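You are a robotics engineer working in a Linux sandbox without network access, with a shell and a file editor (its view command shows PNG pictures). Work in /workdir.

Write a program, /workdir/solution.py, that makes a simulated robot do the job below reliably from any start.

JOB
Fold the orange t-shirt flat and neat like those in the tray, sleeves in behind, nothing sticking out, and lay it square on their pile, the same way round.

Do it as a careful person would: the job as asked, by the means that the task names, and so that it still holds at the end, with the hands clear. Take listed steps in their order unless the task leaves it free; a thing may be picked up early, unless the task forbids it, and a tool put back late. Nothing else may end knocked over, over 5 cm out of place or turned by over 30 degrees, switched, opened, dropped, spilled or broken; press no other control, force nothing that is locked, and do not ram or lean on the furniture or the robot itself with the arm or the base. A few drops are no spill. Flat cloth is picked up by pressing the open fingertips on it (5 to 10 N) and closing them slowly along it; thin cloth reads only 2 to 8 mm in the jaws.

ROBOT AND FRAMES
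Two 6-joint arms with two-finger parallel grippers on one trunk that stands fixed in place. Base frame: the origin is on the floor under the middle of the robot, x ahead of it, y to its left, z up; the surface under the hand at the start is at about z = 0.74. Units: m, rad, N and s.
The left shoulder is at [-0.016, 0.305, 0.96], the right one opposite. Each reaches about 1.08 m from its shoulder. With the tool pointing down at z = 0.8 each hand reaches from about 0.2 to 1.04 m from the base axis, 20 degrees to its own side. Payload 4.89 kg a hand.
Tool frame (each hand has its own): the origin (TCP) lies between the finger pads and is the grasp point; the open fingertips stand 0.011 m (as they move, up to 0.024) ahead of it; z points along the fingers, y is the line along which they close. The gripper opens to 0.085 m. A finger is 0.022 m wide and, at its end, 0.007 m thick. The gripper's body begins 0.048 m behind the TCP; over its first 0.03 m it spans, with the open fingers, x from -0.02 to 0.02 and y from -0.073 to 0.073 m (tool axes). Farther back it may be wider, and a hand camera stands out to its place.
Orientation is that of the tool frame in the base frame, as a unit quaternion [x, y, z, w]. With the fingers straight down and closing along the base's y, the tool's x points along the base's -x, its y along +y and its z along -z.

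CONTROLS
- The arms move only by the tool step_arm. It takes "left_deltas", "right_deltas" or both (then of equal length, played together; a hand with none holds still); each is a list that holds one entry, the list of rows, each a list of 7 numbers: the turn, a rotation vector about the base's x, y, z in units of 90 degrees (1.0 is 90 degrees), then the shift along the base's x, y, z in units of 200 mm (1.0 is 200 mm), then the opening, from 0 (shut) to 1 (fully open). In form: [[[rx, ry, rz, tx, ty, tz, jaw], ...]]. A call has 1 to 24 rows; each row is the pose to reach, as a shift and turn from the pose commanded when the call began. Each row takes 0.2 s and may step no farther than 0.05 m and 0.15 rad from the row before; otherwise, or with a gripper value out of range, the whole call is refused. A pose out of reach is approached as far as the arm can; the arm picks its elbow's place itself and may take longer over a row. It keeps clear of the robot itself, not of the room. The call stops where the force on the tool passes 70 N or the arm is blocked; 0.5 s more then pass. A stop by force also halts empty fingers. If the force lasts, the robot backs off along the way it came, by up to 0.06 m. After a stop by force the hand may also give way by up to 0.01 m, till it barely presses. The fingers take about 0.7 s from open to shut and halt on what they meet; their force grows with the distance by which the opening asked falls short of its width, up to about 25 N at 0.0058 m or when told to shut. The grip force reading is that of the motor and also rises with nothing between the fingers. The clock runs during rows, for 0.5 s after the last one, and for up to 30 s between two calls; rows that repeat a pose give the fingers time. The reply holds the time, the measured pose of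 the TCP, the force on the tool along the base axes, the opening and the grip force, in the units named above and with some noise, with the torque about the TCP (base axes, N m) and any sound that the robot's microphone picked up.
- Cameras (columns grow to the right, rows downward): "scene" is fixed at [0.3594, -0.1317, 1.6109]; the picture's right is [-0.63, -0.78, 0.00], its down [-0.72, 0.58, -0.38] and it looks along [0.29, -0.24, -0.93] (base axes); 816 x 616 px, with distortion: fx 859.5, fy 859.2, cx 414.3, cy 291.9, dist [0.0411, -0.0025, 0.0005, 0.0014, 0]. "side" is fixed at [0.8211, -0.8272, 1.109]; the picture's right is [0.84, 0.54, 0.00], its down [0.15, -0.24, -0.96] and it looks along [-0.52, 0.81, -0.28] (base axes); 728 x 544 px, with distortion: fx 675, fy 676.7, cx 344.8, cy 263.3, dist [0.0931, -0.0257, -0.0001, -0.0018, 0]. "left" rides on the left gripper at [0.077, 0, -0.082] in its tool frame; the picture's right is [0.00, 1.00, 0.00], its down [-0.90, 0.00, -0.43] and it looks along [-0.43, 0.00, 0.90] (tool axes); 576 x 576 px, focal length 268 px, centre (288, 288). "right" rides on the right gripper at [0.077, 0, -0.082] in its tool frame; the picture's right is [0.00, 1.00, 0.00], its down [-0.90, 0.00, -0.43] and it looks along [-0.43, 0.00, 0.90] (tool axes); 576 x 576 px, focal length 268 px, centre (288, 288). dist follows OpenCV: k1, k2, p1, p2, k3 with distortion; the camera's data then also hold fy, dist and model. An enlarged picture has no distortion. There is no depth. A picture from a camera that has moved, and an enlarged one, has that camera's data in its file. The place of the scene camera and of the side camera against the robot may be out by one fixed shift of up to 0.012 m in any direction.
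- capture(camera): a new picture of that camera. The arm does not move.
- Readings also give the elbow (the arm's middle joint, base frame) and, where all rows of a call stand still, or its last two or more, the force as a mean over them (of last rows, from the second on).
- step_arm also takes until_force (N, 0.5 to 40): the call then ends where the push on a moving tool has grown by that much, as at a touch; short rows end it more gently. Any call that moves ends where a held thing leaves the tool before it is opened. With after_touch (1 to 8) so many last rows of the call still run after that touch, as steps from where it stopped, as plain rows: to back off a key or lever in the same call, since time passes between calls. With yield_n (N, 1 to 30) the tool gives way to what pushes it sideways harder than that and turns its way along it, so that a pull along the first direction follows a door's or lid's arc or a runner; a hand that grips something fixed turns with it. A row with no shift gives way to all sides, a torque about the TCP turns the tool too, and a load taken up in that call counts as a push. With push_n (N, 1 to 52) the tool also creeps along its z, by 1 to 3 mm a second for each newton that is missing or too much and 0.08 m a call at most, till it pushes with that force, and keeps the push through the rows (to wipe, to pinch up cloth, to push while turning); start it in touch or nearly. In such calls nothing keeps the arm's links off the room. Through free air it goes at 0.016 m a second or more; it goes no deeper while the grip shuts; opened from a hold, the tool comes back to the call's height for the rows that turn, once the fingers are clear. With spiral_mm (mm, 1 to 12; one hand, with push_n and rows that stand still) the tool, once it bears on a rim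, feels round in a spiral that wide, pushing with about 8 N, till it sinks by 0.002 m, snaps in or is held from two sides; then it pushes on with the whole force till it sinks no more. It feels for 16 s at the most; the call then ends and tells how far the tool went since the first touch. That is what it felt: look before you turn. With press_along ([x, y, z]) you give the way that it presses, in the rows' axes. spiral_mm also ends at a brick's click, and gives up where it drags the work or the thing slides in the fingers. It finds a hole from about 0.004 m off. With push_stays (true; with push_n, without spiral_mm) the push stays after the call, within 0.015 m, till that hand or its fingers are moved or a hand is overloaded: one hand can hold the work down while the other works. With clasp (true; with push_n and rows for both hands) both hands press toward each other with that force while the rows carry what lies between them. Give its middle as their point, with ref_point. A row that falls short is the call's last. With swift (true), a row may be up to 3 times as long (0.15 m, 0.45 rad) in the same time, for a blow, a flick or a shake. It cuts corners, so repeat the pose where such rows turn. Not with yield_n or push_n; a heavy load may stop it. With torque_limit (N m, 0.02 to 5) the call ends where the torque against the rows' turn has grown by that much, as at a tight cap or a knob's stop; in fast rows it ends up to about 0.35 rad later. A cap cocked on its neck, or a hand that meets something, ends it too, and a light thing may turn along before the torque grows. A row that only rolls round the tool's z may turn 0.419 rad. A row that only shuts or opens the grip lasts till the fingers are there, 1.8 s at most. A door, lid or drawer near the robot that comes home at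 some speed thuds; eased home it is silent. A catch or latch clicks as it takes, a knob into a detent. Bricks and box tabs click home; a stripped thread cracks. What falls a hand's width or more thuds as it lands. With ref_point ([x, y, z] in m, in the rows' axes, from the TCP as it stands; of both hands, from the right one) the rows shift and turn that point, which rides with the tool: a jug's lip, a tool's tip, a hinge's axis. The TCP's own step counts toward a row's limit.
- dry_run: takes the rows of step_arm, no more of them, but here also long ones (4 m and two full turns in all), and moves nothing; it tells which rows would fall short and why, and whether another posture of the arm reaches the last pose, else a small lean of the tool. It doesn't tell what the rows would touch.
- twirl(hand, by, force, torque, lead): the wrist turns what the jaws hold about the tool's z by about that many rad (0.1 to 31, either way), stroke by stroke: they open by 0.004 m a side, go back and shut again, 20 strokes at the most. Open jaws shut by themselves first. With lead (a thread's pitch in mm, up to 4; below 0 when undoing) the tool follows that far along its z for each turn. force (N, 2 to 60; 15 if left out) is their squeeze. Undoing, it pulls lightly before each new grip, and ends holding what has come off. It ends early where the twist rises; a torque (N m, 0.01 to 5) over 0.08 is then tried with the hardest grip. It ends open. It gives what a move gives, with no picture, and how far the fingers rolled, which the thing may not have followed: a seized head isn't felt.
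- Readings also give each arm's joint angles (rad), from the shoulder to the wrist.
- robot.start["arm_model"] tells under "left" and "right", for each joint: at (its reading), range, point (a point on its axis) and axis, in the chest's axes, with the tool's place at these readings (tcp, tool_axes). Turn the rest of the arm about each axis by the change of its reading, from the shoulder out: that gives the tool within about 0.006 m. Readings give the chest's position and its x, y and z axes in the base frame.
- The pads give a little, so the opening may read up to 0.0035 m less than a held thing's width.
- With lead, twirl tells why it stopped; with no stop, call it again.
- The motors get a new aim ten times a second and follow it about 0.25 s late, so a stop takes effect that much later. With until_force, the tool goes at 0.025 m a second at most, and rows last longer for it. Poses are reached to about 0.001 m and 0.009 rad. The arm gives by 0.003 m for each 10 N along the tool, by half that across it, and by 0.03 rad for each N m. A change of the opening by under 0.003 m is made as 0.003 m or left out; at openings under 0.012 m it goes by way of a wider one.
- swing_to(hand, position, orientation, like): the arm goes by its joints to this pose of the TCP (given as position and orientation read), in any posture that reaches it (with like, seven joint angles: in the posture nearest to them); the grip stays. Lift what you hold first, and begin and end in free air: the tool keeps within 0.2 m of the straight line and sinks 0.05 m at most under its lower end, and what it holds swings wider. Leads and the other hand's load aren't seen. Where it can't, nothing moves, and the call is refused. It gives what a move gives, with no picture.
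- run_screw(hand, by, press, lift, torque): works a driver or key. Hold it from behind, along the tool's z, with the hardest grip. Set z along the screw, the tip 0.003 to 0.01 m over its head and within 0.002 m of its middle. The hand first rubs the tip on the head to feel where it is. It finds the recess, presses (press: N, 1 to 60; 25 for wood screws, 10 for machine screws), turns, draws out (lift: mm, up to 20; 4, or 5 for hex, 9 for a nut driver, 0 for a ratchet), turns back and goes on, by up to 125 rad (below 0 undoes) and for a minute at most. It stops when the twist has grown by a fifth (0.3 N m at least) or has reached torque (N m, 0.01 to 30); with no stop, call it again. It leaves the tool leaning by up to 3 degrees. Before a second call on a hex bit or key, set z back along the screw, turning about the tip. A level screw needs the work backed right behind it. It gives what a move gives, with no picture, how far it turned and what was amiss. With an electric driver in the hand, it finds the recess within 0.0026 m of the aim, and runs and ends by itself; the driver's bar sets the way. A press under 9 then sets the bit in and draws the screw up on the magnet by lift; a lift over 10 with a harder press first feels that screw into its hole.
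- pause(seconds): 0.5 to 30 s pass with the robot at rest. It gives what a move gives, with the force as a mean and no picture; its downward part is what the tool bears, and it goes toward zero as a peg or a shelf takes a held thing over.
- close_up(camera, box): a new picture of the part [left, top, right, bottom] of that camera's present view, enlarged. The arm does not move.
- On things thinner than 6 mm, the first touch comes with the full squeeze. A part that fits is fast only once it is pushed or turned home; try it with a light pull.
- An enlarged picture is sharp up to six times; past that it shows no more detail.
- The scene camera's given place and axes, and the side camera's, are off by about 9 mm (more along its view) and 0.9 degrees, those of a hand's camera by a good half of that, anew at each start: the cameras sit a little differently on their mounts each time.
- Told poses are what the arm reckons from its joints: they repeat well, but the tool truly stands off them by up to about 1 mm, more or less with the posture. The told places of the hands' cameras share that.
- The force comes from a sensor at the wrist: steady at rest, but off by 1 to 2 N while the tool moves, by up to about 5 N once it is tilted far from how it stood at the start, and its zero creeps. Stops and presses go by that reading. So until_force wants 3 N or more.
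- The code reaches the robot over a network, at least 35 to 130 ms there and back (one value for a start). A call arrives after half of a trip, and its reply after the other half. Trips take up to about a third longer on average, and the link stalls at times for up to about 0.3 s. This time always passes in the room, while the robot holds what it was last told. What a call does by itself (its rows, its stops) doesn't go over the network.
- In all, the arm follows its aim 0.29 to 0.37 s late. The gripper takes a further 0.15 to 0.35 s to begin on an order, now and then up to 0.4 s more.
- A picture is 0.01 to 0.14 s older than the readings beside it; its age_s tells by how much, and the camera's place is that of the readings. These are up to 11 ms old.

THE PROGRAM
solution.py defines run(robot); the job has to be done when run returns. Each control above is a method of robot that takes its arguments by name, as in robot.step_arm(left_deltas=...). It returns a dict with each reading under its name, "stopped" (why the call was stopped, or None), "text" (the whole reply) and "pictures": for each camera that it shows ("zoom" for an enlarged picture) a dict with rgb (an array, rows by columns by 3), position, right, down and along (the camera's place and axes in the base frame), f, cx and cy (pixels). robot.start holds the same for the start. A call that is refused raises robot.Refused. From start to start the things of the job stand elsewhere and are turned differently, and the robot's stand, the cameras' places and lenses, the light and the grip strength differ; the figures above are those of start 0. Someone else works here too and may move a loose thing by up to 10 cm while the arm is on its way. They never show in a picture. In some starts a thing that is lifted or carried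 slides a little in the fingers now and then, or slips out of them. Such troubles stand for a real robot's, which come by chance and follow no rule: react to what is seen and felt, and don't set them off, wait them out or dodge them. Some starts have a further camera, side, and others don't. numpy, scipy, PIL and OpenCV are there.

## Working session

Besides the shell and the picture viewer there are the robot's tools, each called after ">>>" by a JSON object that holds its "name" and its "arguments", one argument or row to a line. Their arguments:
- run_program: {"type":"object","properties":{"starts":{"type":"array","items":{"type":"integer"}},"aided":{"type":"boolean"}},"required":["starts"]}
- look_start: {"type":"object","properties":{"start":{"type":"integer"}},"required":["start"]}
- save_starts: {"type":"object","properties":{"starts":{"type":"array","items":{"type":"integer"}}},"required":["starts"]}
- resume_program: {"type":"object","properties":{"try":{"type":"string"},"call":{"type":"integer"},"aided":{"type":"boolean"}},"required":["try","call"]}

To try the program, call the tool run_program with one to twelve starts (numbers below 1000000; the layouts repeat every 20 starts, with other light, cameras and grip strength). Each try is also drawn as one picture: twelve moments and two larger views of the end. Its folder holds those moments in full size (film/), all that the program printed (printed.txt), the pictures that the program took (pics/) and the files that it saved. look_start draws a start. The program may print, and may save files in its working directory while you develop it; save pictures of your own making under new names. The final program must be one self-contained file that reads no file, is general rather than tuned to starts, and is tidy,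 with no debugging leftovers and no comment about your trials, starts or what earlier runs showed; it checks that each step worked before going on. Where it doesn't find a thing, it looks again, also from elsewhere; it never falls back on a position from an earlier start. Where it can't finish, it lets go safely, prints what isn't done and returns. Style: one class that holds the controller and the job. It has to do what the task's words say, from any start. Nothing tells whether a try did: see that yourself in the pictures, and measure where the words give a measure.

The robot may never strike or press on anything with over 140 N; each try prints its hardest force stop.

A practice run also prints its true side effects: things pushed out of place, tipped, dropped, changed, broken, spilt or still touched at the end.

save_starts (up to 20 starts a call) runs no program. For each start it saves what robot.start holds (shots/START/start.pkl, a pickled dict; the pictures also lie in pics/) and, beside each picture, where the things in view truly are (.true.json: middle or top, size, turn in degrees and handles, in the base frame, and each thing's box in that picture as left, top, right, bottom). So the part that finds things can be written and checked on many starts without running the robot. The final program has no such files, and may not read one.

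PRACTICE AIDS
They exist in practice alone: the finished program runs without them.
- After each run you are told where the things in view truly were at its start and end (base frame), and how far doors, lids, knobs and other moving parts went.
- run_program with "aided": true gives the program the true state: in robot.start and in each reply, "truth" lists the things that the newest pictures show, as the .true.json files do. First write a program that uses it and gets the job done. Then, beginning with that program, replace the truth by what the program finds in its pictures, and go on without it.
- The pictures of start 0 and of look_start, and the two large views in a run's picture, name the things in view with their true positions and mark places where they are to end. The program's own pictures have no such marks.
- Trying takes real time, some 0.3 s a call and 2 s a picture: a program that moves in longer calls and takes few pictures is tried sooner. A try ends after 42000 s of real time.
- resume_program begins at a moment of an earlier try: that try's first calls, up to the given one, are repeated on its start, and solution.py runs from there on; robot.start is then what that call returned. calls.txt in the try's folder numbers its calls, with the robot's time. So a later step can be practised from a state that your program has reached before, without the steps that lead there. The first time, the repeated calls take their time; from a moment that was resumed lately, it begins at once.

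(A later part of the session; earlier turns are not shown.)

```bash
cd /workdir && cat src/d_spread.py && cat src/z_dev.py && cat dev/mk.sh
```

```text
    # ------------------------------------------------------------------ laying the shirt out with both hands

    @staticmethod
    def hold(span, drop, spots=None):
        """How the hands hold the shirt, which is taut at about span and hangs down by drop, once they have pinched it at some spots."""
        hold = dict(span=span, half=span / 2, drop=drop, splay=0.0, twist=dict.fromkeys(HANDS, 0.0))
        if spots:
            frame = between(spots["right"]["xy"], spots["left"]["xy"])
            hold.update(spots=spots, frame=frame, twist={hand: spots[hand]["yaw"] - frame[2] for hand in HANDS})
        return hold

    @staticmethod
    def lifting(hold, end, sense):
        """The stations from the pinch up to the hang, for a lay that drags to the left (sense 1) or right of the hands' line."""
        spots, start = hold["spots"], shifted(end, 0, -sense * (hold["drop"] + 0.025))
        slack = dict(hold, half=min(hold["span"], length_of(spots["left"]["xy"] - spots["right"]["xy"])) / 2)
        return [spots, {hand: dict(spot, h=max(spot["h"], 0.08), jaw=0, speed=0.24) for hand, spot in spots.items()}] + [
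            abreast(hold["frame"] + share * (start - hold["frame"]), slack, rise * (hold["drop"] + 0.04), speed=0.35)
            for share, rise in ((0.1, 0.65), (0.35, 1), (0.7, 1), (1, 1))]

    def lowering(self, hold, end, sense):
        """The stations from the hang down to the table."""
        drop = hold["drop"]
        return [abreast(shifted(end, 0, -sense * behind), hold, h, sense * lean, speed=speed) for behind, h, lean, speed in (
            (drop + 0.025, drop + 0.005, 0, 0.2), (drop / 2 + 0.012, drop / 2 + 0.005, 0.15, 0.24), (0.045, 0.036, 0.4, 0.24),
            (0, 0.018, 0.5, 0.12))] + self.leaving(end, hold, sense, 0.018)

    @staticmethod
    def leaving(end, hold, sense, h):
        """Stations that open the leaning hands and draw them off the held edge, so that it falls flat."""
        return [abreast(shifted(end, 0, sense * ahead), hold, h + rise, sense * 0.5, jaw=0.4, rows=rows, speed=speed)
                for ahead, rise, rows, speed in ((0.002, 0, 3, 0.2), (0.004, 0, 2, 0.2), (0.03, 0.04, 1, 0.15), (0.03, 0.145, 1, 0.24))]

    def lay(self, name, hold, end, sense, view=None):
        """Pinch the shirt with the hands that do not hold it yet, hang it, pull it taut, and draw it down onto the table."""
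        self.history.append(name)
        turns = self.rehearse(self.lifting(hold, end, sense) + self.lowering(hold, end, sense), self.tray, 2)[1]
        up = self.turned(self.lifting(hold, end, sense), turns)
        self.pinch({hand: spot for hand, spot in up[0].items() if spot["jaw"] > 0}, view, 0.0025 if "waist" in name else 0.001)
        self.move(up[1:])
        self.check_hold(HANDS)
        start = between(self.at["right"]["xy"], self.at["left"]["xy"])
        self.move([{hand: dict(xy=placed(start, (-INWARD[hand] * (hold["span"] / 2 + 0.035), 0)), speed=0.1) for hand in HANDS}], until_force=3)
        self.check_hold(HANDS)
        half = length_of(self.at["left"]["xy"] - self.at["right"]["xy"]) / 2 - 0.004
        self.hanging(2 * half)
        self.move(self.turned(self.lowering(dict(hold, half=half), end, sense), turns))
        self.ends, self.in_half = placed(end, [(half, 0), (-half, 0)]), "waist" in name
        self.park()

    def hanging(self, span):
        pass

    # ------------------------------------------------------------------ choosing the next lay

    def shared(self, first, second):
        """The spots for the right hand to take one grip and the left another, and the cost: infinite where there is no room."""
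        spots = dict(left=self.spot_for("left", second), right=self.spot_for("right", first))
        room = self.rehearse([spots], self.tray)[0]
        room = np.min([room, *(sampled(self.edge, spot["xy"]) - 0.015 for spot in spots.values())], axis=0)
        return spots, np.where(room > 0, 15 * lack(room, 0.025) + 0.5 * length_of(spots["left"]["lean"]), np.inf)

    def pinches(self, grips):
        """The ways to take the shirt by two of some grips: their names, the side of the hands' line that it lies on, the spots, the cost."""
        for (first, second, same, poor), side in itertools.product(HOLDS, (1, -1)):
            pair = [(first, side), (second, side * same)]
            for right, left in [pair, pair[::-1]][:1 + (first != second)] * all(key in grips for key in pair):
                spots, cost = self.shared(grips[right][0], grips[left][0])
                if first == "waist":
                    cost = cost + sum(5 * lack(0.35, abs(np.cos(spot["yaw"] - grips[left][0][..., 2]))) for spot in spots.values())
                bulk = np.sign(within(between(grip_of(*right)[:2], grip_of(*left)[:2]), (0.3, 0))[1])
                yield (right[0], left[0]), bulk, spots, cost + poor + grips[right][1] + grips[left][1]

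    @staticmethod
    def hung(names):
        """For the shirt in two hands: the span, the drop, and the outline and the frame that it is laid out with, as (along, behind)."""
        right, left = grip_of(names[0], 1)[:2], grip_of(names[1], -1 if names[0] == names[1] else 1)[:2]
        line, outline = between(right, left), mirrored(SLEEVE[2:3] * (names[0] != names[1]) + BODY)
        mirror = (1, np.sign(within(line, (0.3, 0))[1]))
        cloth, axis = within(line, outline) * mirror, within(line, [(0, 0), (1, 0)]) * mirror
        return length_of(right - left) + (0.12 if names == ("cuff", "cuff") else 0.015), cloth[:, 1].max(), joined(cloth[:, :1], abs(cloth[:, 1]) - 0.015), axis

    def lay_places(self, span, drop, cloth, sense, trays):
        """The frames that the hands may end a lay in, and their costs.  cloth is given as (along the hands' line, behind it)."""
        ends = grid(np.arange(0.24, 1.0, 0.02), np.arange(-0.6, 0.25, 0.02), np.radians(np.arange(-40, 221, 10)))
        for hand, (behind, h) in itertools.product(HANDS, ((-0.03, 0.06), (drop + 0.025, drop + 0.04))):
            ends = ends[self.spare(hand, placed(ends, (-INWARD[hand] * span / 2, -sense * behind)), h) > 0]
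        ground, held = (placed(ends[:, None], np.multiply(points, (1, -sense))) for points in (cloth, [(span / 2, 0), (-span / 2, 0)]))
        free, top = np.min([sampled(self.room, ground)] + [self.tray_gap(ground, tray) for tray in trays], axis=0), sampled(self.edge, ground)
        costs = 10 * lack(free, 0.02).max(1) + 30 * lack(free, 0).max(1) + 20 * lack(sampled(self.edge, held), 0.04).max(1)
        costs += 15 * lack(top, 0.01).mean(1) + 15 * lack(0.2, np.mean(top < 0, 1))
        strains = np.zeros(len(ends))
        for count, part in ((3000, slice(0, None, 5)), (400, slice(None))):
            order = np.argsort(costs + strains)[:count]
            ends, costs = ends[order], costs[order]
            room = self.rehearse(self.lowering(self.hold(span, drop), ends, sense)[part], self.tray)[0]
            strains = np.where(room > 0, 20 * lack(room, 0.03), np.inf)
        return ends, costs + strains

    def outlook(self, pinches, up):
        """What it will cost at best to get a shirt that lies face up, or not, into half by way of one of some pinches."""
        return np.min([np.minimum(15.0, cost + min(self.plans[names, sense, up == (sense != bulk)][1].min() for sense in (1, -1)))
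                       for names, bulk, _, cost in pinches if up or "waist" not in names], axis=0)

    def foresee(self):
        """Plan the lays for every hold, each with what it will cost from there until the shirt lies in half."""
        lays = {}
        for names, sense in itertools.product({hold[:2][::way] for hold in HOLDS for way in (1, -1)}, (1, -1)):
            span, drop, cloth, axis = self.hung(names)
            ends, costs = self.half_places(sense) if "waist" in names else self.lay_places(span, drop, cloth, sense, [self.tray])
            self.plans[names, sense, False] = ends, costs + np.inf
            self.plans[names, sense, True] = ends, costs + (0 if "waist" in names else np.inf)
            if "waist" not in names:
                hem, toward = (placed(ends, point * (1, -sense)) for point in axis)
                frames = joined(hem, bearing(toward - hem))
                grips = {key: (shifted(frames, *grip_of(*key)), 0.0) for key in itertools.product(GRIPS, (1, -1))}
                lays[names, sense] = ends, costs, list(self.pinches(grips))
        for _, ((names, sense), (ends, costs, pinches)), up in itertools.product(range(4), lays.items(), (True, False)):
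            self.plans[names, sense, up] = ends, costs + 1 + self.outlook(pinches, up)

    def options(self, grips, up):
        """The lays by two of some grips, for a shirt that lies face up or not, or either way (None)."""
        for (names, bulk, spots, cost), sense in itertools.product(self.pinches(grips), (1, -1)):
            name = " and ".join(sorted(names))
            cost += 0.6 * (self.history[-1:] == [name]) + 0.3 * self.history[-4:].count(name)
            plans = [self.plans[names, sense, face == (sense != bulk)] for face in (True, False) if up in (face, None)]
            yield name, self.hold(*self.hung(names)[:2], spots), sense, plans[0][0], cost + np.mean([plan[1] for plan in plans], axis=0)

    def best_lay(self, options):
        """The cheapest lay that the arms have room for, as (name, hold, end, sense); None if there is none."""
        least, best = np.inf, None
        for name, hold, sense, ends, costs in sorted(options, key=lambda option: option[-1].min()):
            if costs.min() < least:
                order = np.argsort(costs + 0.03 * abs(ends[:, 2] - hold["frame"][2]))[:150]
                room = self.rehearse(self.lifting(hold, ends[order], sense) + self.lowering(hold, ends[order], sense), self.tray, 2)[0]
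                costs = np.where(room > 0, costs[order] + 10 * lack(room, 0.02) + 0.03 * abs(ends[order, 2] - hold["frame"][2]), np.inf)
                if costs.min() < least:
                    least, best = costs.min(), (name, hold, ends[order[costs.argmin()]], sense)
        self.chose(least, best)
        return best

    def chose(self, *best):
        pass

    # ------------------------------------------------------------------ spreading

    def lane(self):
        """The left and the right end of a free stretch of table that both arms reach."""
        lanes = grid(np.arange(0.3, 0.9, 0.02), np.arange(-0.5, 0.15, 0.02), np.radians(np.arange(70, 171, 10)))
        ground, ends = placed(lanes[:, None], grid(np.linspace(-0.28, 0.28, 7), (-0.11, 0.11))), placed(lanes[:, None], [(0.23, 0), (-0.23, 0)])
        free = np.min([sampled(self.edge, ground), sampled(self.room, ground), self.tray_gap(ground, self.tray)], axis=0)
        cost = lack(free, 0.04).max(1) + 0.01 * abs(lanes[:, 2] - QUARTER)
        for hand in HANDS:
            cost += 3 * lack(self.spare(hand, ends, 0.58), 0.06).max(1)
        return ends[cost.argmin()]

    def draw_out(self, hand, start, end, low):
        """Hang the shirt from one hand and draw it down along the table."""
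        self.go(hand, dict(h=max(self.at[hand]["h"], 0.15), speed=0.4), dict(xy=start, h=0.58, lean=(0, 0), speed=0.5), dict(rows=2),
                dict(xy=end, h=low, speed=0.36))

    def tip_grip(self, hand, points, score):
        """The spot that pinches the best tip of cloth that a hand can get at."""
        free = np.min([sampled(self.edge, points) + 0.02, sampled(self.room, points) - 0.03, self.tray_gap(points, self.tray),
                       self.spare(hand, points, 0.0) - 0.02], axis=0)
        return self.spot_for(hand, self.tip(points, points[np.argmax(score - 5 * lack(free, 0.03))])[0])

    def take_tip(self, hand, spot, start, end, view=None):
        stations = self.prepared([{hand: spot}, {hand: dict(spot, xy=start, h=0.58)}, {hand: dict(spot, xy=end, h=0.1)}], self.tray)
        self.pinch(stations[0], view)
        self.in_half = False

    def open_up(self, view):
        """Hang the shirt by a tip, twice over, to bring out two far corners; then lay it out by those."""
        (left_end, right_end), points = self.lane(), view["points"]
        tries = self.history.count("tips")
        self.history.append("tips")
        away = points - points.mean(0)
        spot = self.tip_grip("right", points, length_of(away) + 0.3 * min(tries, 1) * away @ heading(2.4 * tries))
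        self.take_tip("right", spot, left_end, right_end, view)
        self.draw_out("right", left_end, right_end, 0.05)
        self.release(["right"])
        points = self.look(disc((left_end + right_end) / 2, 0.1), 0.5)["points"]
        self.park("right")
        self.take_tip("left", self.tip_grip("left", points, length_of(points - right_end)), right_end, left_end)
        self.draw_out("left", right_end, left_end, 0.11)
        self.check_hold(["left"])
        points = points_of(self.cloth_in(self.flatten(self.photo(right_end, 0.4))))
        if len(points) < 500:
            raise RuntimeError("the trailing tip was not seen")
        spots = dict(left=dict(self.at["left"]), right=self.tip_grip("right", points, length_of(points - left_end)))
        hold, options = self.hold(0.55, 0.35, spots), []
        for sense in (1, -1):
            ends, costs = self.lay_places(0.55, 0.35, mirrored([(0, 0.25), (0.12, 0.23), (0.24, 0.12), (0.32, 0.03), (0.1, 0.08)])[:, ::-1], sense, [self.tray])
            pinches = [pinch for side in (1, -1) for pinch in self.pinches({("hem", 1): (shifted(ends, 0, -sense * 0.28), 0.0),
                                                                            ("cuff", 1): (shifted(ends, side * 0.23, 0, QUARTER), 0.0)})]
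            options.append(("ends", hold, sense, ends, costs + (self.outlook(pinches, True) + self.outlook(pinches, False)) / 2))
        lay = self.best_lay(options)
        if lay is None:
            raise RuntimeError("there is no room to lay the shirt out")
        self.lay(*lay)

    def apex_options(self, view):
        """The lays by the tip that trailed and by one of the ends that the shirt was last held by."""
        points = view["points"]
        apex = self.tip(points, points[np.argmax(abs(within(between(*self.ends[::-1]), points)[:, 1]))])[0]
        for end in self.ends:
            grip, blunt = self.tip(points, points[np.argmin(length_of(points - 2 * end + points.mean(0)))])
            yield from self.options({("hem", 1): (apex, 1.0), ("cuff", 1): (grip, 3 * blunt)}, None)

    def spread(self, view):
        """Lay the shirt out once more, in the way that promises most; in the end that is by its waist."""
        self.foresee()
        recent, options = self.history[-5:], []
        if view["score"] > (35 if "tips" in recent else 45):
            up = area(self.print_in(view, view["cloth"]) & disc(placed(view["frame"], (EMBLEM, 0)), 0.06)) > 0.001
            grips = {(name, side): (grip, doubt + 0.4 * (name != "cuff" and any(length_of(grip[:2] - end) < 0.07 for end in self.ends)))
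                     for (name, side), (grip, doubt) in self.corners(view).items()}
            options += self.options({**grips, **self.waist_grips(view)}, up if up or view["score"] > 50 else None)
        if recent[-1:] == ["ends"]:
            options += self.apex_options(view)
        lay = self.best_lay(options)
        if lay is None:
            self.open_up(view)
        else:
            self.lay(*lay, view)


import os, time, json, pickle, traceback
LIMIT = 7500; PATS = [(-0.097, 0.078), (0.06, -0.078), (0.06, 0.078), (-0.02, -0.078), (-0.02, 0.078)]
class Tap:
    def __init__(self, robot, dev): self.r, self.d, self.start, self.Refused = robot, dev, robot.start, robot.Refused
    def __getattr__(self, name):
        def call(**kw):
            d = self.d
            try: r = getattr(self.r, name)(**kw)
            except self.r.Refused as e:
                d.log("REFUSED", name, e); raise
            d.calls += 1
            if name in ("capture", "close_up"):
                d.truth = {t["name"]: t for t in r.get("truth", [])[::-1]}
                d.pic = d.npic = d.npic + 1
                k, p = next(iter(r["pictures"].items()))
                if d.save: cv2.imwrite("p%03d.jpg" % d.npic, p["rgb"][..., ::-1], [1, 95])
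                d.meta.append(dict(n=d.npic, call=d.calls, cam=k, stage=d.stage, truth=d.truth, mount=d.mount, table=d.table, tray=d.tray, jaw=d.at["right"]["jaw"], **{a: b for a, b in p.items() if a != "rgb"}))
            else:
                dt = r["time"] - d.now; d.now = r["time"]
                n = len(next(v for k, v in kw.items() if "deltas" in k)[0]) if name == "step_arm" else 0
                short = " SHORT:" + r["text"][:200].replace("\n", " ") if "short" in r.get("text", "") else ""
                d.log("  #%d %s rows %d dt %.1f %s" % (d.calls, ",".join(k[:7] for k in kw), n, dt, (r["stopped"] or "")[:110] + short),
                      *["| %s %s w%.4f F%s" % (h[0], np.round(r[h + "_position"], 3).tolist(), r[h + "_width"], np.round(r[h + "_wrist_force"], 1).tolist()) for h in HANDS if h + "_deltas" in kw])
            return r
        return call

class Dev(ShirtFolder):
    save = True
    def __init__(self, robot):
        self.t0 = time.time(); self.now = 0; self.calls = self.npic = 0; self.meta = []; self.stage = "start"; self.truth = {}
        self.number = int(os.getcwd().split("start")[-1].split("_")[0]); self.file = open("log.txt", "w")
        super().__init__(Tap(robot, self))
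    def log(self, *a):
        print("[%6.1f %5.0f]" % (self.now, time.time() - self.t0), *a, file=self.file, flush=True)
    def tee(self):
        t = self.truth.get("orange t-shirt")
        return t and "corners %s neck %s open %s top %s" % (t["own_corners"], t["neck"], t["lies_open"], t["top_z"])
    def dump(self):
        with open("meta.pkl", "wb") as f: pickle.dump(dict(meta=self.meta, tint=self.tint), f)
    def mark(self, tag, **more):
        self.meta[-1].update(more, tag=tag); self.log("PIC", self.npic, tag, self.tee()); self.dump()
    def extra(self, tag="extra"):
        if "side" in self.robot.start["pictures"]: self.robot.capture(camera="side"); self.mark(tag)
    def confirm(self, view, xy):
        try: super().confirm(view, xy)
        finally: self.mark("hover", xy=xy)
    def hanging(self, span):
        self.log("span %.3f" % span); self.extra("hang")
    def chose(self, cost, best):
        if best is None: return self.log("CHOSE nothing")
        name, hold, end, sense = best
        self.stage = name.replace(" and ", "+")
        self.log("CHOSE %s cost %.2f from %.0f end %s line %.0f drag %.0f" % (name, cost, np.degrees(hold["frame"][2]), np.round(end[:2], 3), np.degrees(end[2]), np.degrees(end[2] + sense * QUARTER)))
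    def fit_shirt(self, view):
        super().fit_shirt(view); self.mark("judge", judge=(view["frame"], view["score"]), centre=view["points"].mean(0))
        self.log("JUDGE", np.round(view["frame"], 3), "score %.0f" % view["score"], {"%s%+d" % k: round(float(v[1]), 2) for k, v in self.corners(view).items()},
                 "print", self.print_frame(view, view["cloth"]) is not None, "waist", bool(self.waist_grips(view)), "halved", self.halved(view))
    def advance(self):
        if self.save:
            state = {k: v for k, v in vars(self).items() if k in ("table", "at", "middle", "mount", "tint", "tray", "tray_size", "tray_home", "tub", "tub_size", "tub_home", "pile", "pile_size", "pile_top", "history", "ends", "in_half", "shoulder")}
            state["top"] = None if self.edge is None else np.packbits(self.edge > 0)
            with open("state%d.pkl" % self.calls, "wb") as f: pickle.dump(state, f)
        self.log("ADVANCE after call", self.calls)
        if time.time() - self.t0 > LIMIT and self.history[-1:] not in (["waist and waist"], ["side"], ["stacked"]): self.log("OUT OF TIME"); print("OUT OF TIME"); return True
        return super().advance()
    def troubled(self, trouble):
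        self.log("TROUBLE", trouble); self.troubles = getattr(self, "troubles", 0) + 1
    def calibrate(self):
        super().calibrate(); self.log("CAL", np.round(np.degrees(self.mount[:3]), 2), np.round(self.mount[3:] * 1000, 1), "table %.4f top %.4f" % (self.table, self.pile_top))
    def find_pile(self):
        out = super().find_pile(); self.mark("pile", frame=out, box=(-0.2, 0.2, -0.2, 0.2), level=self.pile_top); t = self.truth.get("folded club shirt"); u = self.truth.get("shirt tray")
        self.log("PILE", np.round(out[:2], 3), "%.1f" % np.degrees(out[2]), np.round(self.pile_size, 3), t and (t["centre"], t["yaw"]), "tray", np.round(self.tray, 3), np.round(self.tray_size, 3), u and (u["centre"], u["yaw"])); return out
    def find_tub(self):
        super().find_tub(); self.mark("tub", frame=self.tub, box=(-0.25, 0.25, -0.2, 0.2), level=0.085); t = self.truth.get("wash tub")
        self.log("TUB", np.round(self.tub[:2], 3), "%.1f" % np.degrees(self.tub[2]), np.round(self.tub_size, 3), t and (t["centre"], t["yaw"] + 90))
    def slide_tub(self, goal):
        self.log("TUBGOAL", np.round(goal, 3)); super().slide_tub(goal)
    def slide_tray(self, goal):
        self.log("SLIDE", np.round(self.tray, 3), "to", np.round(goal, 3)); super().slide_tray(goal); self.log("SLID", np.round(self.tray, 3))
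    def open_up(self, view):
        self.stage = "tips"; self.log("OPEN"); super().open_up(view)
    def stack(self, view):
        self.stage = "stack"; self.log("STACK"); super().stack(view)
    def neat_on_pile(self):
        pile = shifted(self.tray, *self.pile)
        for height, yaw in ((0.32, 0.0), (0.16, -1.57)):
            self.photo(pile[:2], height, yaw); self.mark("final", frame=pile, box=(-0.2, 0.2, -0.2, 0.2), level=self.pile_top + 0.015)
        self.extra("final")
        out = super().faults(); self.log("NEAT", np.round(out, 2), self.truth.get("orange t-shirt")); return out
    def faults(self):
        return self.neat_on_pile()
    def peek(self, note):
        self.photo(self.tray[:2], 0.3); self.mark("pat"); t = self.truth.get("orange t-shirt"); self.log("PAT", note, t and (t["top_z"], t["centre"], t["corners"])); self.extra("pat")
    def pat(self, *place):
        self.peek("before"); super().pat(*place); self.peek(place)
        for place in PATS:
            super().pat(*place); self.peek(place)
    def take_off(self):
        self.stage = "off"; self.log("TAKEOFF"); super().take_off()

def run(robot):
    d = Dev(robot)
    try: d.run()
    except Exception as e:
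        d.log(traceback.format_exc()); print("CRASH", repr(e)[:150])
    print(" ".join(h.replace(" and ", "+") for h in d.history)); d.dump()
cd /workdir/src && cat a_head.py b_motion.py c_vision.py d_spread.py e_fold.py z_dev.py > ../solution.py && cp ../solution.py ../dev/lib_build.py
```

```bash
cd /workdir && cat src/c_vision.py
```

```text
    # ------------------------------------------------------------------ seeing the table

    def photo(self, xy, height=0.55, yaw=0.0):
        """A picture from the right hand, with the point xy in the middle of what the fingers leave free."""
        spot, base = dict(xy=np.asarray(xy), h=height, yaw=yaw, jaw=1.0, lean=np.zeros(2)), self.shoulder["right"][:2]
        for _ in range(12):
            position, turn = self.tool_pose("right", spot)
            eye, ray = position + turn.apply([0.077, 0, -0.082]), turn.apply([-0.12, 0, 1])
            spot["xy"] = spot["xy"] + 0.35 * (xy - (eye + ray * (self.table - eye[2]) / ray[2])[:2])
        spot["xy"] = base + heading(bearing(spot["xy"] - base)) * np.clip(length_of(spot["xy"] - base), TOO_NEAR + 0.02, 0.95)
        self.travel("right", dict(spot, speed=0.6), dict(rows=1))
        return self.snap()

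    def snap(self):
        return self.robot.capture(camera="right")["pictures"]["right"]

    @staticmethod
    def camera(picture, mount):
        axes = np.column_stack([picture["right"], picture["down"], picture["along"]])
        return picture["position"] + axes @ mount[3:], axes @ Rotation.from_rotvec(mount[:3]).as_matrix()

    def flatten(self, picture, h=0.003):
        """A picture warped onto the map at height h: what is seen, its brightness, and colour ratios taken against the table's."""
        eye, axes = self.camera(picture, self.mount)
        lens = [[picture["f"], 0, picture["cx"] - 0.5], [0, picture["f"], picture["cy"] - 0.5], [0, 0, 1]]
        warp = lens @ axes.T @ [[0, -CELL, FAR - eye[0]], [-CELL, 0, LEFT - eye[1]], [0, 0, self.table + h - eye[2]]]
        free = np.zeros(picture["rgb"].shape[:2], np.float32)
        free[2:320, 2:-2] = 1
        free[320:470, 205:-205] = self.at["right"]["jaw"] > 0.9
        layers = np.dstack([cv2.GaussianBlur(picture["rgb"].astype(np.float32), (0, 0), 0.6), free])
        flat = cv2.warpPerspective(layers, warp, MAP_SIZE, flags=cv2.INTER_LINEAR | cv2.WARP_INVERSE_MAP)
        red, green, blue = np.moveaxis(np.log(flat[..., :3] + 4), -1, 0)
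        seen, tint = flat[..., 3] > 0.99, np.zeros(2) if self.tint is None else self.tint
        warm, yellow = (red - green - tint[0]) * seen, (green - blue - tint[1]) * seen
        vivid = (warm + yellow) / 2 + 0.185 * (flat[..., 0] / 255) ** 3     # glare pales both the cloth and the tray's wood
        return dict(seen=seen, light=green, warm=warm, yellow=yellow, vivid=vivid)

    def learn_tint(self, picture):
        """Take the commonest colour under the camera for the table's."""
        view = self.flatten(picture)
        near = view["seen"] & disc(self.middle, 0.25)
        colours = np.column_stack([view["warm"][near], view["yellow"][near]])
        tint = np.median(colours, axis=0)
        for radius in (0.15, 0.08, 0.05):
            tint = np.median(colours[length_of(colours - tint) < radius], axis=0)
        self.tint = tint

    @staticmethod
    def wood(view):
        return morphed((view["warm"] > 0) & (view["yellow"] > 0.14) & (view["vivid"] < ORANGE), cv2.MORPH_OPEN, 0.004)

    @staticmethod
    def bare(view):
        return view["seen"] & (abs(view["warm"]) < 0.055) & (abs(view["yellow"]) < 0.09)

    def tub_in(self, picture):
        """The blue tub's footprint: where it shows both at the table's height and at its rim's."""
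        foot, rim = (self.flatten(picture, h)["yellow"] < -0.15 for h in (0.0, TUB_RIM))
        return hulls(patches(morphed(foot & rim & (self.edge > -0.05), cv2.MORPH_OPEN, 0.008))[:1])

    def tray_mask(self, margin):
        return drawn(placed(self.tray, rectangle(self.tray_size + 2 * margin)))

    def survey(self):
        """Map the table's edge, the tray and the other things on the table; returns the cloth beside the tray."""
        bare, wood, cloth = (np.zeros(MAP_SIZE[::-1], bool) for _ in range(3))
        pictures = [self.photo(self.middle + shift) for shift in ((0, 0), (0, -0.35), (0.2, -0.5), (0.15, 0), (0.05, 0.3))]
        if self.tint is None:
            self.learn_tint(pictures[0])
        for view in map(self.flatten, pictures):
            bare |= morphed(morphed(self.bare(view), cv2.MORPH_CLOSE, 0.002), cv2.MORPH_OPEN, 0.008)
            wood |= self.wood(view)
            cloth |= view["vivid"] > ORANGE - 0.05
        if self.edge is None:
            patch = points_of(largest(morphed(bare, cv2.MORPH_OPEN, 0.02)))
            if len(patch) * CELL ** 2 < 0.3:
                self.tint = None
                raise RuntimeError("the table was not found")
            self.edge = depth_in(drawn(cv2.boxPoints(cv2.minAreaRect(patch.astype(np.float32)))))
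        top = self.edge > 0
        if self.tray is None:
            self.tray, self.tray_size = self.box(hulls(patches(morphed(wood & top & ~bare, cv2.MORPH_CLOSE, 0.02))[:1]), 0.0, "tray")
        self.fit_tray(min(pictures, key=lambda picture: length_of(picture["position"][:2] - self.tray[:2])))
        tub = max(map(self.tub_in, pictures), key=area)
        if area(tub) > 0.03:
            self.tub, self.tub_size = self.box(tub, 0.0, "tub")
        cloth = largest(cloth & top & ~bare & ~self.tray_mask(0.008))
        things = morphed(top & ~bare & ~self.tray_mask(0.02) & ~morphed(cloth, cv2.MORPH_DILATE, 0.008), cv2.MORPH_OPEN, 0.025)
        if self.room is not None:
            things |= (self.room < -0.01) & cloth
        self.room = -depth_in(hulls([patch for patch in patches(things) if cv2.contourArea(patch) * CELL ** 2 > 0.01])) - 0.01
        return cloth

    @staticmethod
    def box(mask, toward, name):
        """The box whose sides best follow a thing's outline: a frame at its middle, about along toward, and its two sizes."""
        if area(mask) < 0.03:
            raise RuntimeError("the %s was not found" % name)
        outline = points_of(rim_of(mask))
        centre, size, angle = cv2.minAreaRect(outline.astype(np.float32))
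        quarters = int(np.round(wrap(toward - np.radians(angle)) / QUARTER))
        guess = [*centre, toward + wrap(np.radians(angle) - toward, QUARTER), *(size[::-1] if quarters % 2 else size)]
        fit = least_squares(lambda box: box_gap(outline, box[:3], box[3:]), guess, loss="soft_l1", f_scale=0.002)
        return fit.x[:3], fit.x[3:] + CELL

    def fit_tray(self, picture):
        """Follow the tray by where its wood meets the table, as cloth may hide a part of it; True if enough of it shows."""
        view = self.flatten(picture, 0.012)
        beside = morphed(view["seen"] & (view["yellow"] < 0.09), cv2.MORPH_OPEN, 0.004)
        outline = points_of(rim_of(self.wood(view)) & morphed(beside, cv2.MORPH_DILATE, 0.006) & disc(self.tray[:2], 0.34))
        box = np.append(self.tray, self.tray_size)
        for scale, stiffness in ((0.04, 300), (0.012, 100), (0.003, 10)):
            def misses(box):
                return np.append(box_gap(outline, box[:3], box[3:] - CELL), np.tile(box[3:] - self.tray_size, stiffness))
            box = least_squares(misses, box, loss="cauchy", f_scale=scale).x
        trusted = np.count_nonzero(abs(box_gap(outline, box[:3], box[3:])) < 0.005) * CELL > 1.1 * self.tray_size.sum()
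        if trusted:
            self.tray, self.tray_size = box[:3], box[3:]
        return trusted

    def find_tray(self):
        """Look at the tray from straight above; returns the picture."""
        for height in (0.42, 0.46, 0.52):
            expected = self.tray[:2]
            picture = self.photo(expected + (0.03, 0), height)
            if self.fit_tray(picture) and length_of(self.tray[:2] - expected) < 0.04:
                return picture
        raise RuntimeError("the tray was not seen well enough")

    def find_tub(self):
        for height in (0.4, 0.45, 0.5):
            expected = self.tub[:2]
            self.tub, self.tub_size = self.box(self.tub_in(self.photo(expected - (0.1, 0), height)), self.tub[2], "tub")
            if length_of(self.tub[:2] - expected) < 0.04:
                break

    def pile_in(self, view):
        """The outline of the pile, without any cloth that lies beside the tray."""
        middle = self.tray_mask(-0.04)
        orange = view["vivid"] > np.clip(np.median(view["vivid"][middle]) - 0.05, 0.4, ORANGE)
        orange = morphed(morphed(orange, cv2.MORPH_CLOSE, 0.002) & self.tray_mask(0.06), cv2.MORPH_OPEN, 0.004)
        return largest(morphed(filled([patch for patch in patches(orange) if np.any(filled([patch]) & middle)]), cv2.MORPH_CLOSE, 0.02))

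    def calibrate(self):
        """Sight the pile's emblem from many poses, to find the camera's true mount."""
        centre, sightings = self.tray[:2], []
        pan = self.reach("right", centre, 0.0)[0]
        for height, yaw, shift in ((0.45, 0, (0, 0)), (0.45, 1.5, (0.1, 0.1)), (0.2, 2.6, (0, 0)), (0.2, 0.5, (0, 0)),
                                   (0.2, -1.5, (0, 0)), (0.4, -2.6, (0.08, 0)), (0.35, -1.2, (0.15, 0)), (0.35, 0.3, (0, 0.18)),
                                   (0.35, 0, (0.05, -0.15))):
            picture = self.photo(centre + shift, height, pan + yaw)
            view = self.flatten(picture, self.pile_top)
            emblem = self.emblem_in(self.print_in(view, hulls(patches(self.pile_in(view)))))
            if area(emblem) > 0.002 and not np.any(morphed(emblem, cv2.MORPH_DILATE, 0.01) & ~view["seen"]):
                eye, axes = self.camera(picture, self.mount)
                ray = (joined(points_of(emblem).mean(0), self.table + self.pile_top) - eye) @ axes
                sightings.append((picture, ray[:2] / ray[2]))
        if len(sightings) < 6:
            raise RuntimeError("the pile was not seen well enough")

        def misses(guess):
            cameras = [self.camera(picture, guess[:6]) for picture, _ in sightings]
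            rays = np.array([(joined(guess[6:], self.table + self.pile_top) - eye) @ axes for eye, axes in cameras])
            errors = rays[:, :2] / rays[:, 2:] - [ray for _, ray in sightings]
            return np.append(errors / 0.0015, guess[:6] / np.repeat([0.008, 0.005], 3))

        fit = least_squares(misses, [*self.mount, *centre], loss="soft_l1", x_scale=0.01)
        if np.percentile(abs(fit.fun[:-6]), 90) > 5:
            raise RuntimeError("the pile moved while it was sighted")
        self.mount = fit.x[:6]

    def find_pile(self):
        """Measure where the pile lies in the tray; returns its frame, at its middle and pointing to the collar."""
        view = self.flatten(self.find_tray(), self.pile_top)
        pile = self.pile_in(view)
        shirt = self.print_frame(view, pile)
        if shirt is None:
            raise RuntimeError("the pile was not found")
        frame, self.pile_size = self.box(pile, shirt[2], "pile")
        self.pile = joined(within(self.tray, frame[:2]), (frame[2] + shirt[2]) / 2 - self.tray[2])
        return shifted(self.tray, *self.pile)

    # ------------------------------------------------------------------ seeing the shirt

    def cloth_in(self, view):
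        """The shirt's outline in a view."""
        usable = view["seen"] & (self.edge > -0.05) & ~self.tray_mask(0.008)
        return largest(morphed(usable & (view["vivid"] > 0.27) & (view["yellow"] > 0.15), cv2.MORPH_CLOSE, 0.003))

    def look(self, cloth, height=0.55, h=0.003):
        """Look at the shirt, which is thought to cover a patch, and move on until all of it is in the picture."""
        for _ in range(3):
            if area(cloth) < 0.008:
                break
            points = points_of(cloth)
            view = self.flatten(self.photo((points.min(0) + points.max(0)) / 2, height), h)
            view["cloth"] = cloth = self.cloth_in(view)
            if not np.any(morphed(cloth, cv2.MORPH_DILATE, 0.006) & ~view["seen"]):
                break
            height += 0.03
        if area(cloth) < 0.008:
            raise RuntimeError("the shirt was not found on the table")
        return dict(view, points=points_of(cloth), h=h)

    def confirm(self, view, xy):
        """Check, from over a grip, that the shirt still lies as it did in a view."""
        now = self.flatten(self.snap(), view["h"])
        cloth = self.cloth_in(now)
        gone = morphed(view["cloth"] & ~cloth & now["seen"] & disc(xy, 0.15), cv2.MORPH_OPEN, 0.012)
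        if area(gone) > 0.25 * area(view["cloth"] & now["seen"] & disc(xy, 0.15)) or not np.any(cloth & disc(xy, 0.006)):
            raise RuntimeError("the shirt has moved")

    @staticmethod
    def print_in(view, cloth):
        """The white print on a patch of cloth."""
        inner = morphed(cloth, cv2.MORPH_ERODE, 0.005)
        return inner & (view["vivid"] < 0.72 * np.percentile(view["vivid"][inner], 30)) if inner.any() else inner

    @staticmethod
    def emblem_in(white):
        return largest(morphed(filled(patches(white)), cv2.MORPH_OPEN, 0.02))

    def print_frame(self, view, cloth):
        """The shirt's frame as its print tells it, or None unless the lettering and half of the emblem show."""
        white = self.print_in(view, cloth)
        emblem = self.emblem_in(white)
        if area(emblem) < 0.002:
            return None
        centre = points_of(emblem).mean(0)
        letters = points_of(white & disc(centre, 0.1) & ~morphed(emblem, cv2.MORPH_DILATE, 0.008))
        if len(letters) < 100:
            return None
        frame = joined(centre, bearing(centre - np.median(letters, axis=0)))
        for _ in range(3):
            local = within(frame, letters) + (EMBLEM - LETTERING, 0)
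            local = local[abs(local[:, 0]) < 0.022]
            if len(local) < 50 or np.ptp(local[:, 1]) < 0.1:
                return None
            slope, along = np.polyfit(local[:, 1], local[:, 0], 1)
            frame = shifted(frame, along, 0, -np.arctan(slope))
        return shifted(frame, -EMBLEM)

    def evidence(self, view):
        """How well each place round the shirt suits each kind of probe, by the probe's direction, on a grid of double cells."""
        square = view["points"].mean(0) + grid(*[np.arange(-300, 300) * CELL] * 2).reshape(600, 600, 2)
        cloth, light = sampled(view["cloth"], square), sampled(view["light"], square)
        white = sampled(morphed(self.print_in(view, view["cloth"]), cv2.MORPH_OPEN, 0.002), square)
        soft = cv2.GaussianBlur(cloth.astype(np.float32), (0, 0), 3)
        outward = np.arctan2(*np.gradient(-soft)[::-1])
        rim = rim_of(cloth) & (sampled(self.edge, square) > 0.006)
        inner = morphed(cloth, cv2.MORPH_ERODE, 0.008) & ~morphed(white, cv2.MORPH_DILATE, 0.008)

        def near(mask, sigma):
            distance = cv2.distanceTransform((~mask).astype(np.uint8), cv2.DIST_L2, 3)[::2, ::2]
            return np.exp(-(np.minimum(distance, 50) * CELL / sigma) ** 2 / 2)

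        angles, dips = np.arange(BINS) * 2 * np.pi / BINS, []
        for angle in angles[:BINS // 2]:
            across, along = within(np.array([0, 0, angle]), grid(*[np.arange(-12, 13)] * 2)).T.reshape(2, 25, 25)
            bands = [np.exp(-((across - shift) / 0.8) ** 2 / 2 - (along / 5) ** 2 / 2) for shift in (-2.5, 0, 2.5)]
            before, on, after = (cv2.filter2D(light, -1, band / band.sum()) for band in bands)
            dips.append(np.minimum(before, after) - on)
        least = np.maximum(3 * np.median(abs(np.array(dips)[:, inner])), 0.8 * np.max(dips, axis=0))
        return dict(rim=[near(rim & (abs(wrap(outward - angle)) < 0.3), 0.009) for angle in angles],
                    seam=[near(inner & (dip >= least), 0.007) for dip in dips] * 2,
                    white=[near(white, 0.008)] * BINS, cloth=[soft[::2, ::2]] * BINS, corner=square[0, 0])

    @staticmethod
    def match(evidence, kind, rows, frame, steps):
        """The summed evidence for probes of the pattern, for a frame shifted by up to so many grid steps each way."""
        middles = np.round((placed(frame, rows[:, :2]) - evidence["corner"]) / (2 * CELL)).astype(int)
        turns = np.round((rows[:, 2] + frame[2]) * BINS / (2 * np.pi)).astype(int) % BINS
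        return sum(evidence[kind][turn][i - steps:i + steps + 1, j - steps:j + steps + 1]
                   for (i, j), turn in zip(np.clip(middles, steps, 299 - steps), turns))

    @staticmethod
    def peak(scores):
        """The best of the scores that match gives, and the shift that it stands for."""
        return scores.max(), (np.array(np.unravel_index(scores.argmax(), scores.shape)) - len(scores) // 2) * 2 * CELL

    def fit_shirt(self, view):
        """Add to a view the frame (at the hem's middle, pointing to the collar) where the pattern fits best, and its score."""
        view["evidence"] = evidence = self.evidence(view)
        kinds = [("rim", probes(HEM_AND_SIDE), 1.0), ("rim", probes(SLEEVE), 0.5), ("rim", probes(YOKE), 1.3),
                 ("seam", np.vstack([probes(seam) for seam in SEAMS]), 0.9), ("white", joined(mirrored(PRINT), 0.0), 1.2),
                 ("cloth", probes(BEYOND, step=0.025), -1.5)]

        def fitted(frame, steps):
            score, shift = self.peak(sum(weight * self.match(evidence, kind, rows, frame, steps) for kind, rows, weight in kinds))
            return score, frame + joined(shift, 0.0)

        fits = [fitted(shifted(joined(view["points"].mean(0), angle), -0.25), 40) for angle in np.radians(np.arange(0, 360, 3))]
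        middle = shifted(max(fits, key=lambda fit: fit[0])[1], 0.25)
        fits = [fitted(shifted(middle + (0, 0, turn), -0.25), 3) for turn in np.radians(np.arange(-2, 2.1, 0.5))]
        view["score"], view["frame"] = max(fits, key=lambda fit: fit[0])

    def corners(self, view):
        """The shirt's corners that lie open to be pinched, by name and side: the grip, and how doubtful it is."""
        frame, found = view["frame"], {}
        local = within(frame, view["points"])
        for side in (1, -1):
            for name, line in (("hem", [(0, 0.07), (0, 0.168), (0.1, 0.171)]), ("shoulder", YOKE[:4])):
                rows = probes(line, [side], 0.008)
                strayed = length_of(grid(*[np.arange(-7, 8) * 2 * CELL] * 2)).reshape(15, 15)
                score, shift = self.peak(self.match(view["evidence"], "rim", rows, frame, 7) / len(rows) - 5 * strayed)
                if score > 0.55 and (name == "hem" or view["score"] > 42):
                    found[name, side] = shifted(frame, *grip_of(name, side)) + joined(shift, 0.0), 3 * (1 - score)
            sleeve = local[(side * local[:, 1] > 0.15) & (local[:, 0] > 0.2)]
            if len(sleeve):
                grip, blunt = self.tip(view["points"], placed(frame, sleeve[np.argmax(sleeve @ heading(side * 0.9))]))
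                if blunt < 0.4 and length_of(within(frame, grip[:2]) - (0.36, side * 0.23)) < 0.1:
                    found["cuff", side] = grip, 3 * lack(0.25, blunt)
        return found

    @staticmethod
    def tip(points, end):
        """The grip for the tip of cloth that ends at a point, and how blunt that tip is."""
        near = points[length_of(points - end) < 0.05]
        way = bearing(end - near.mean(0))
        return shifted(joined(end, way), -0.025, 0, QUARTER), len(near) * CELL ** 2 / (np.pi * 0.05 ** 2)
```

```bash
cd /workdir; ls dev; ls runs | tail -n 5; ls runs/037* | head -30
```

```text
allmaps.py
ballcheck.py
base.py
base2.py
both.sh
cal.py
calview.py
capfit.npy
capfit.py
caps.py
chain.py
colours.py
dry.py
e1.py
e1b.py
e2.py
e3.py
ed.py
expo.py
fake.py
faults.py
feas.py
fin.sh
finals.py
fit.py
fr.py
geo.py
halves.py
lay.py
lib_036.py
lib_build.py
lows.py
maps.pkl
maps.py
mdp.py
mdpview.py
mk.sh
mont.py
mx.sh
mxs.py
off.py
pixels.npy
pixels.py
pixfit.py
pixplot.py
plan.py
probe1.py
probe2.py
res.sh
resume.py
seq.py
show.py
sides.py
sim.py
sim_old.py
simall.sh
sol_names.py
steps.py
t1.py
t2.py
t3.py
t4.py
t5.py
t6.py
t7.py
t8.py
t9.py
tags.py
truths.py
tubeval.py
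tubs.py
tubtest.py
why.py
widths.py
x017.py
x018.py
x020.py
x021.py
xhang.py
xpat.py
xstack.py
xsteps.py
037_start431
037_start432
037_start435
037_start437
037_start439
runs/037_start420:
calls.txt
film
film.png
log.txt
meta.pkl
p001.jpg
p002.jpg
p003.jpg
p004.jpg
p005.jpg
p006.jpg
p007.jpg
p008.jpg
p009.jpg
p010.jpg
p011.jpg
p012.jpg
p013.jpg
p014.jpg
p015.jpg
p016.jpg
p017.jpg
p018.jpg
p019.jpg
p020.jpg
p021.jpg
p022.jpg
p023.jpg
p024.jpg
```

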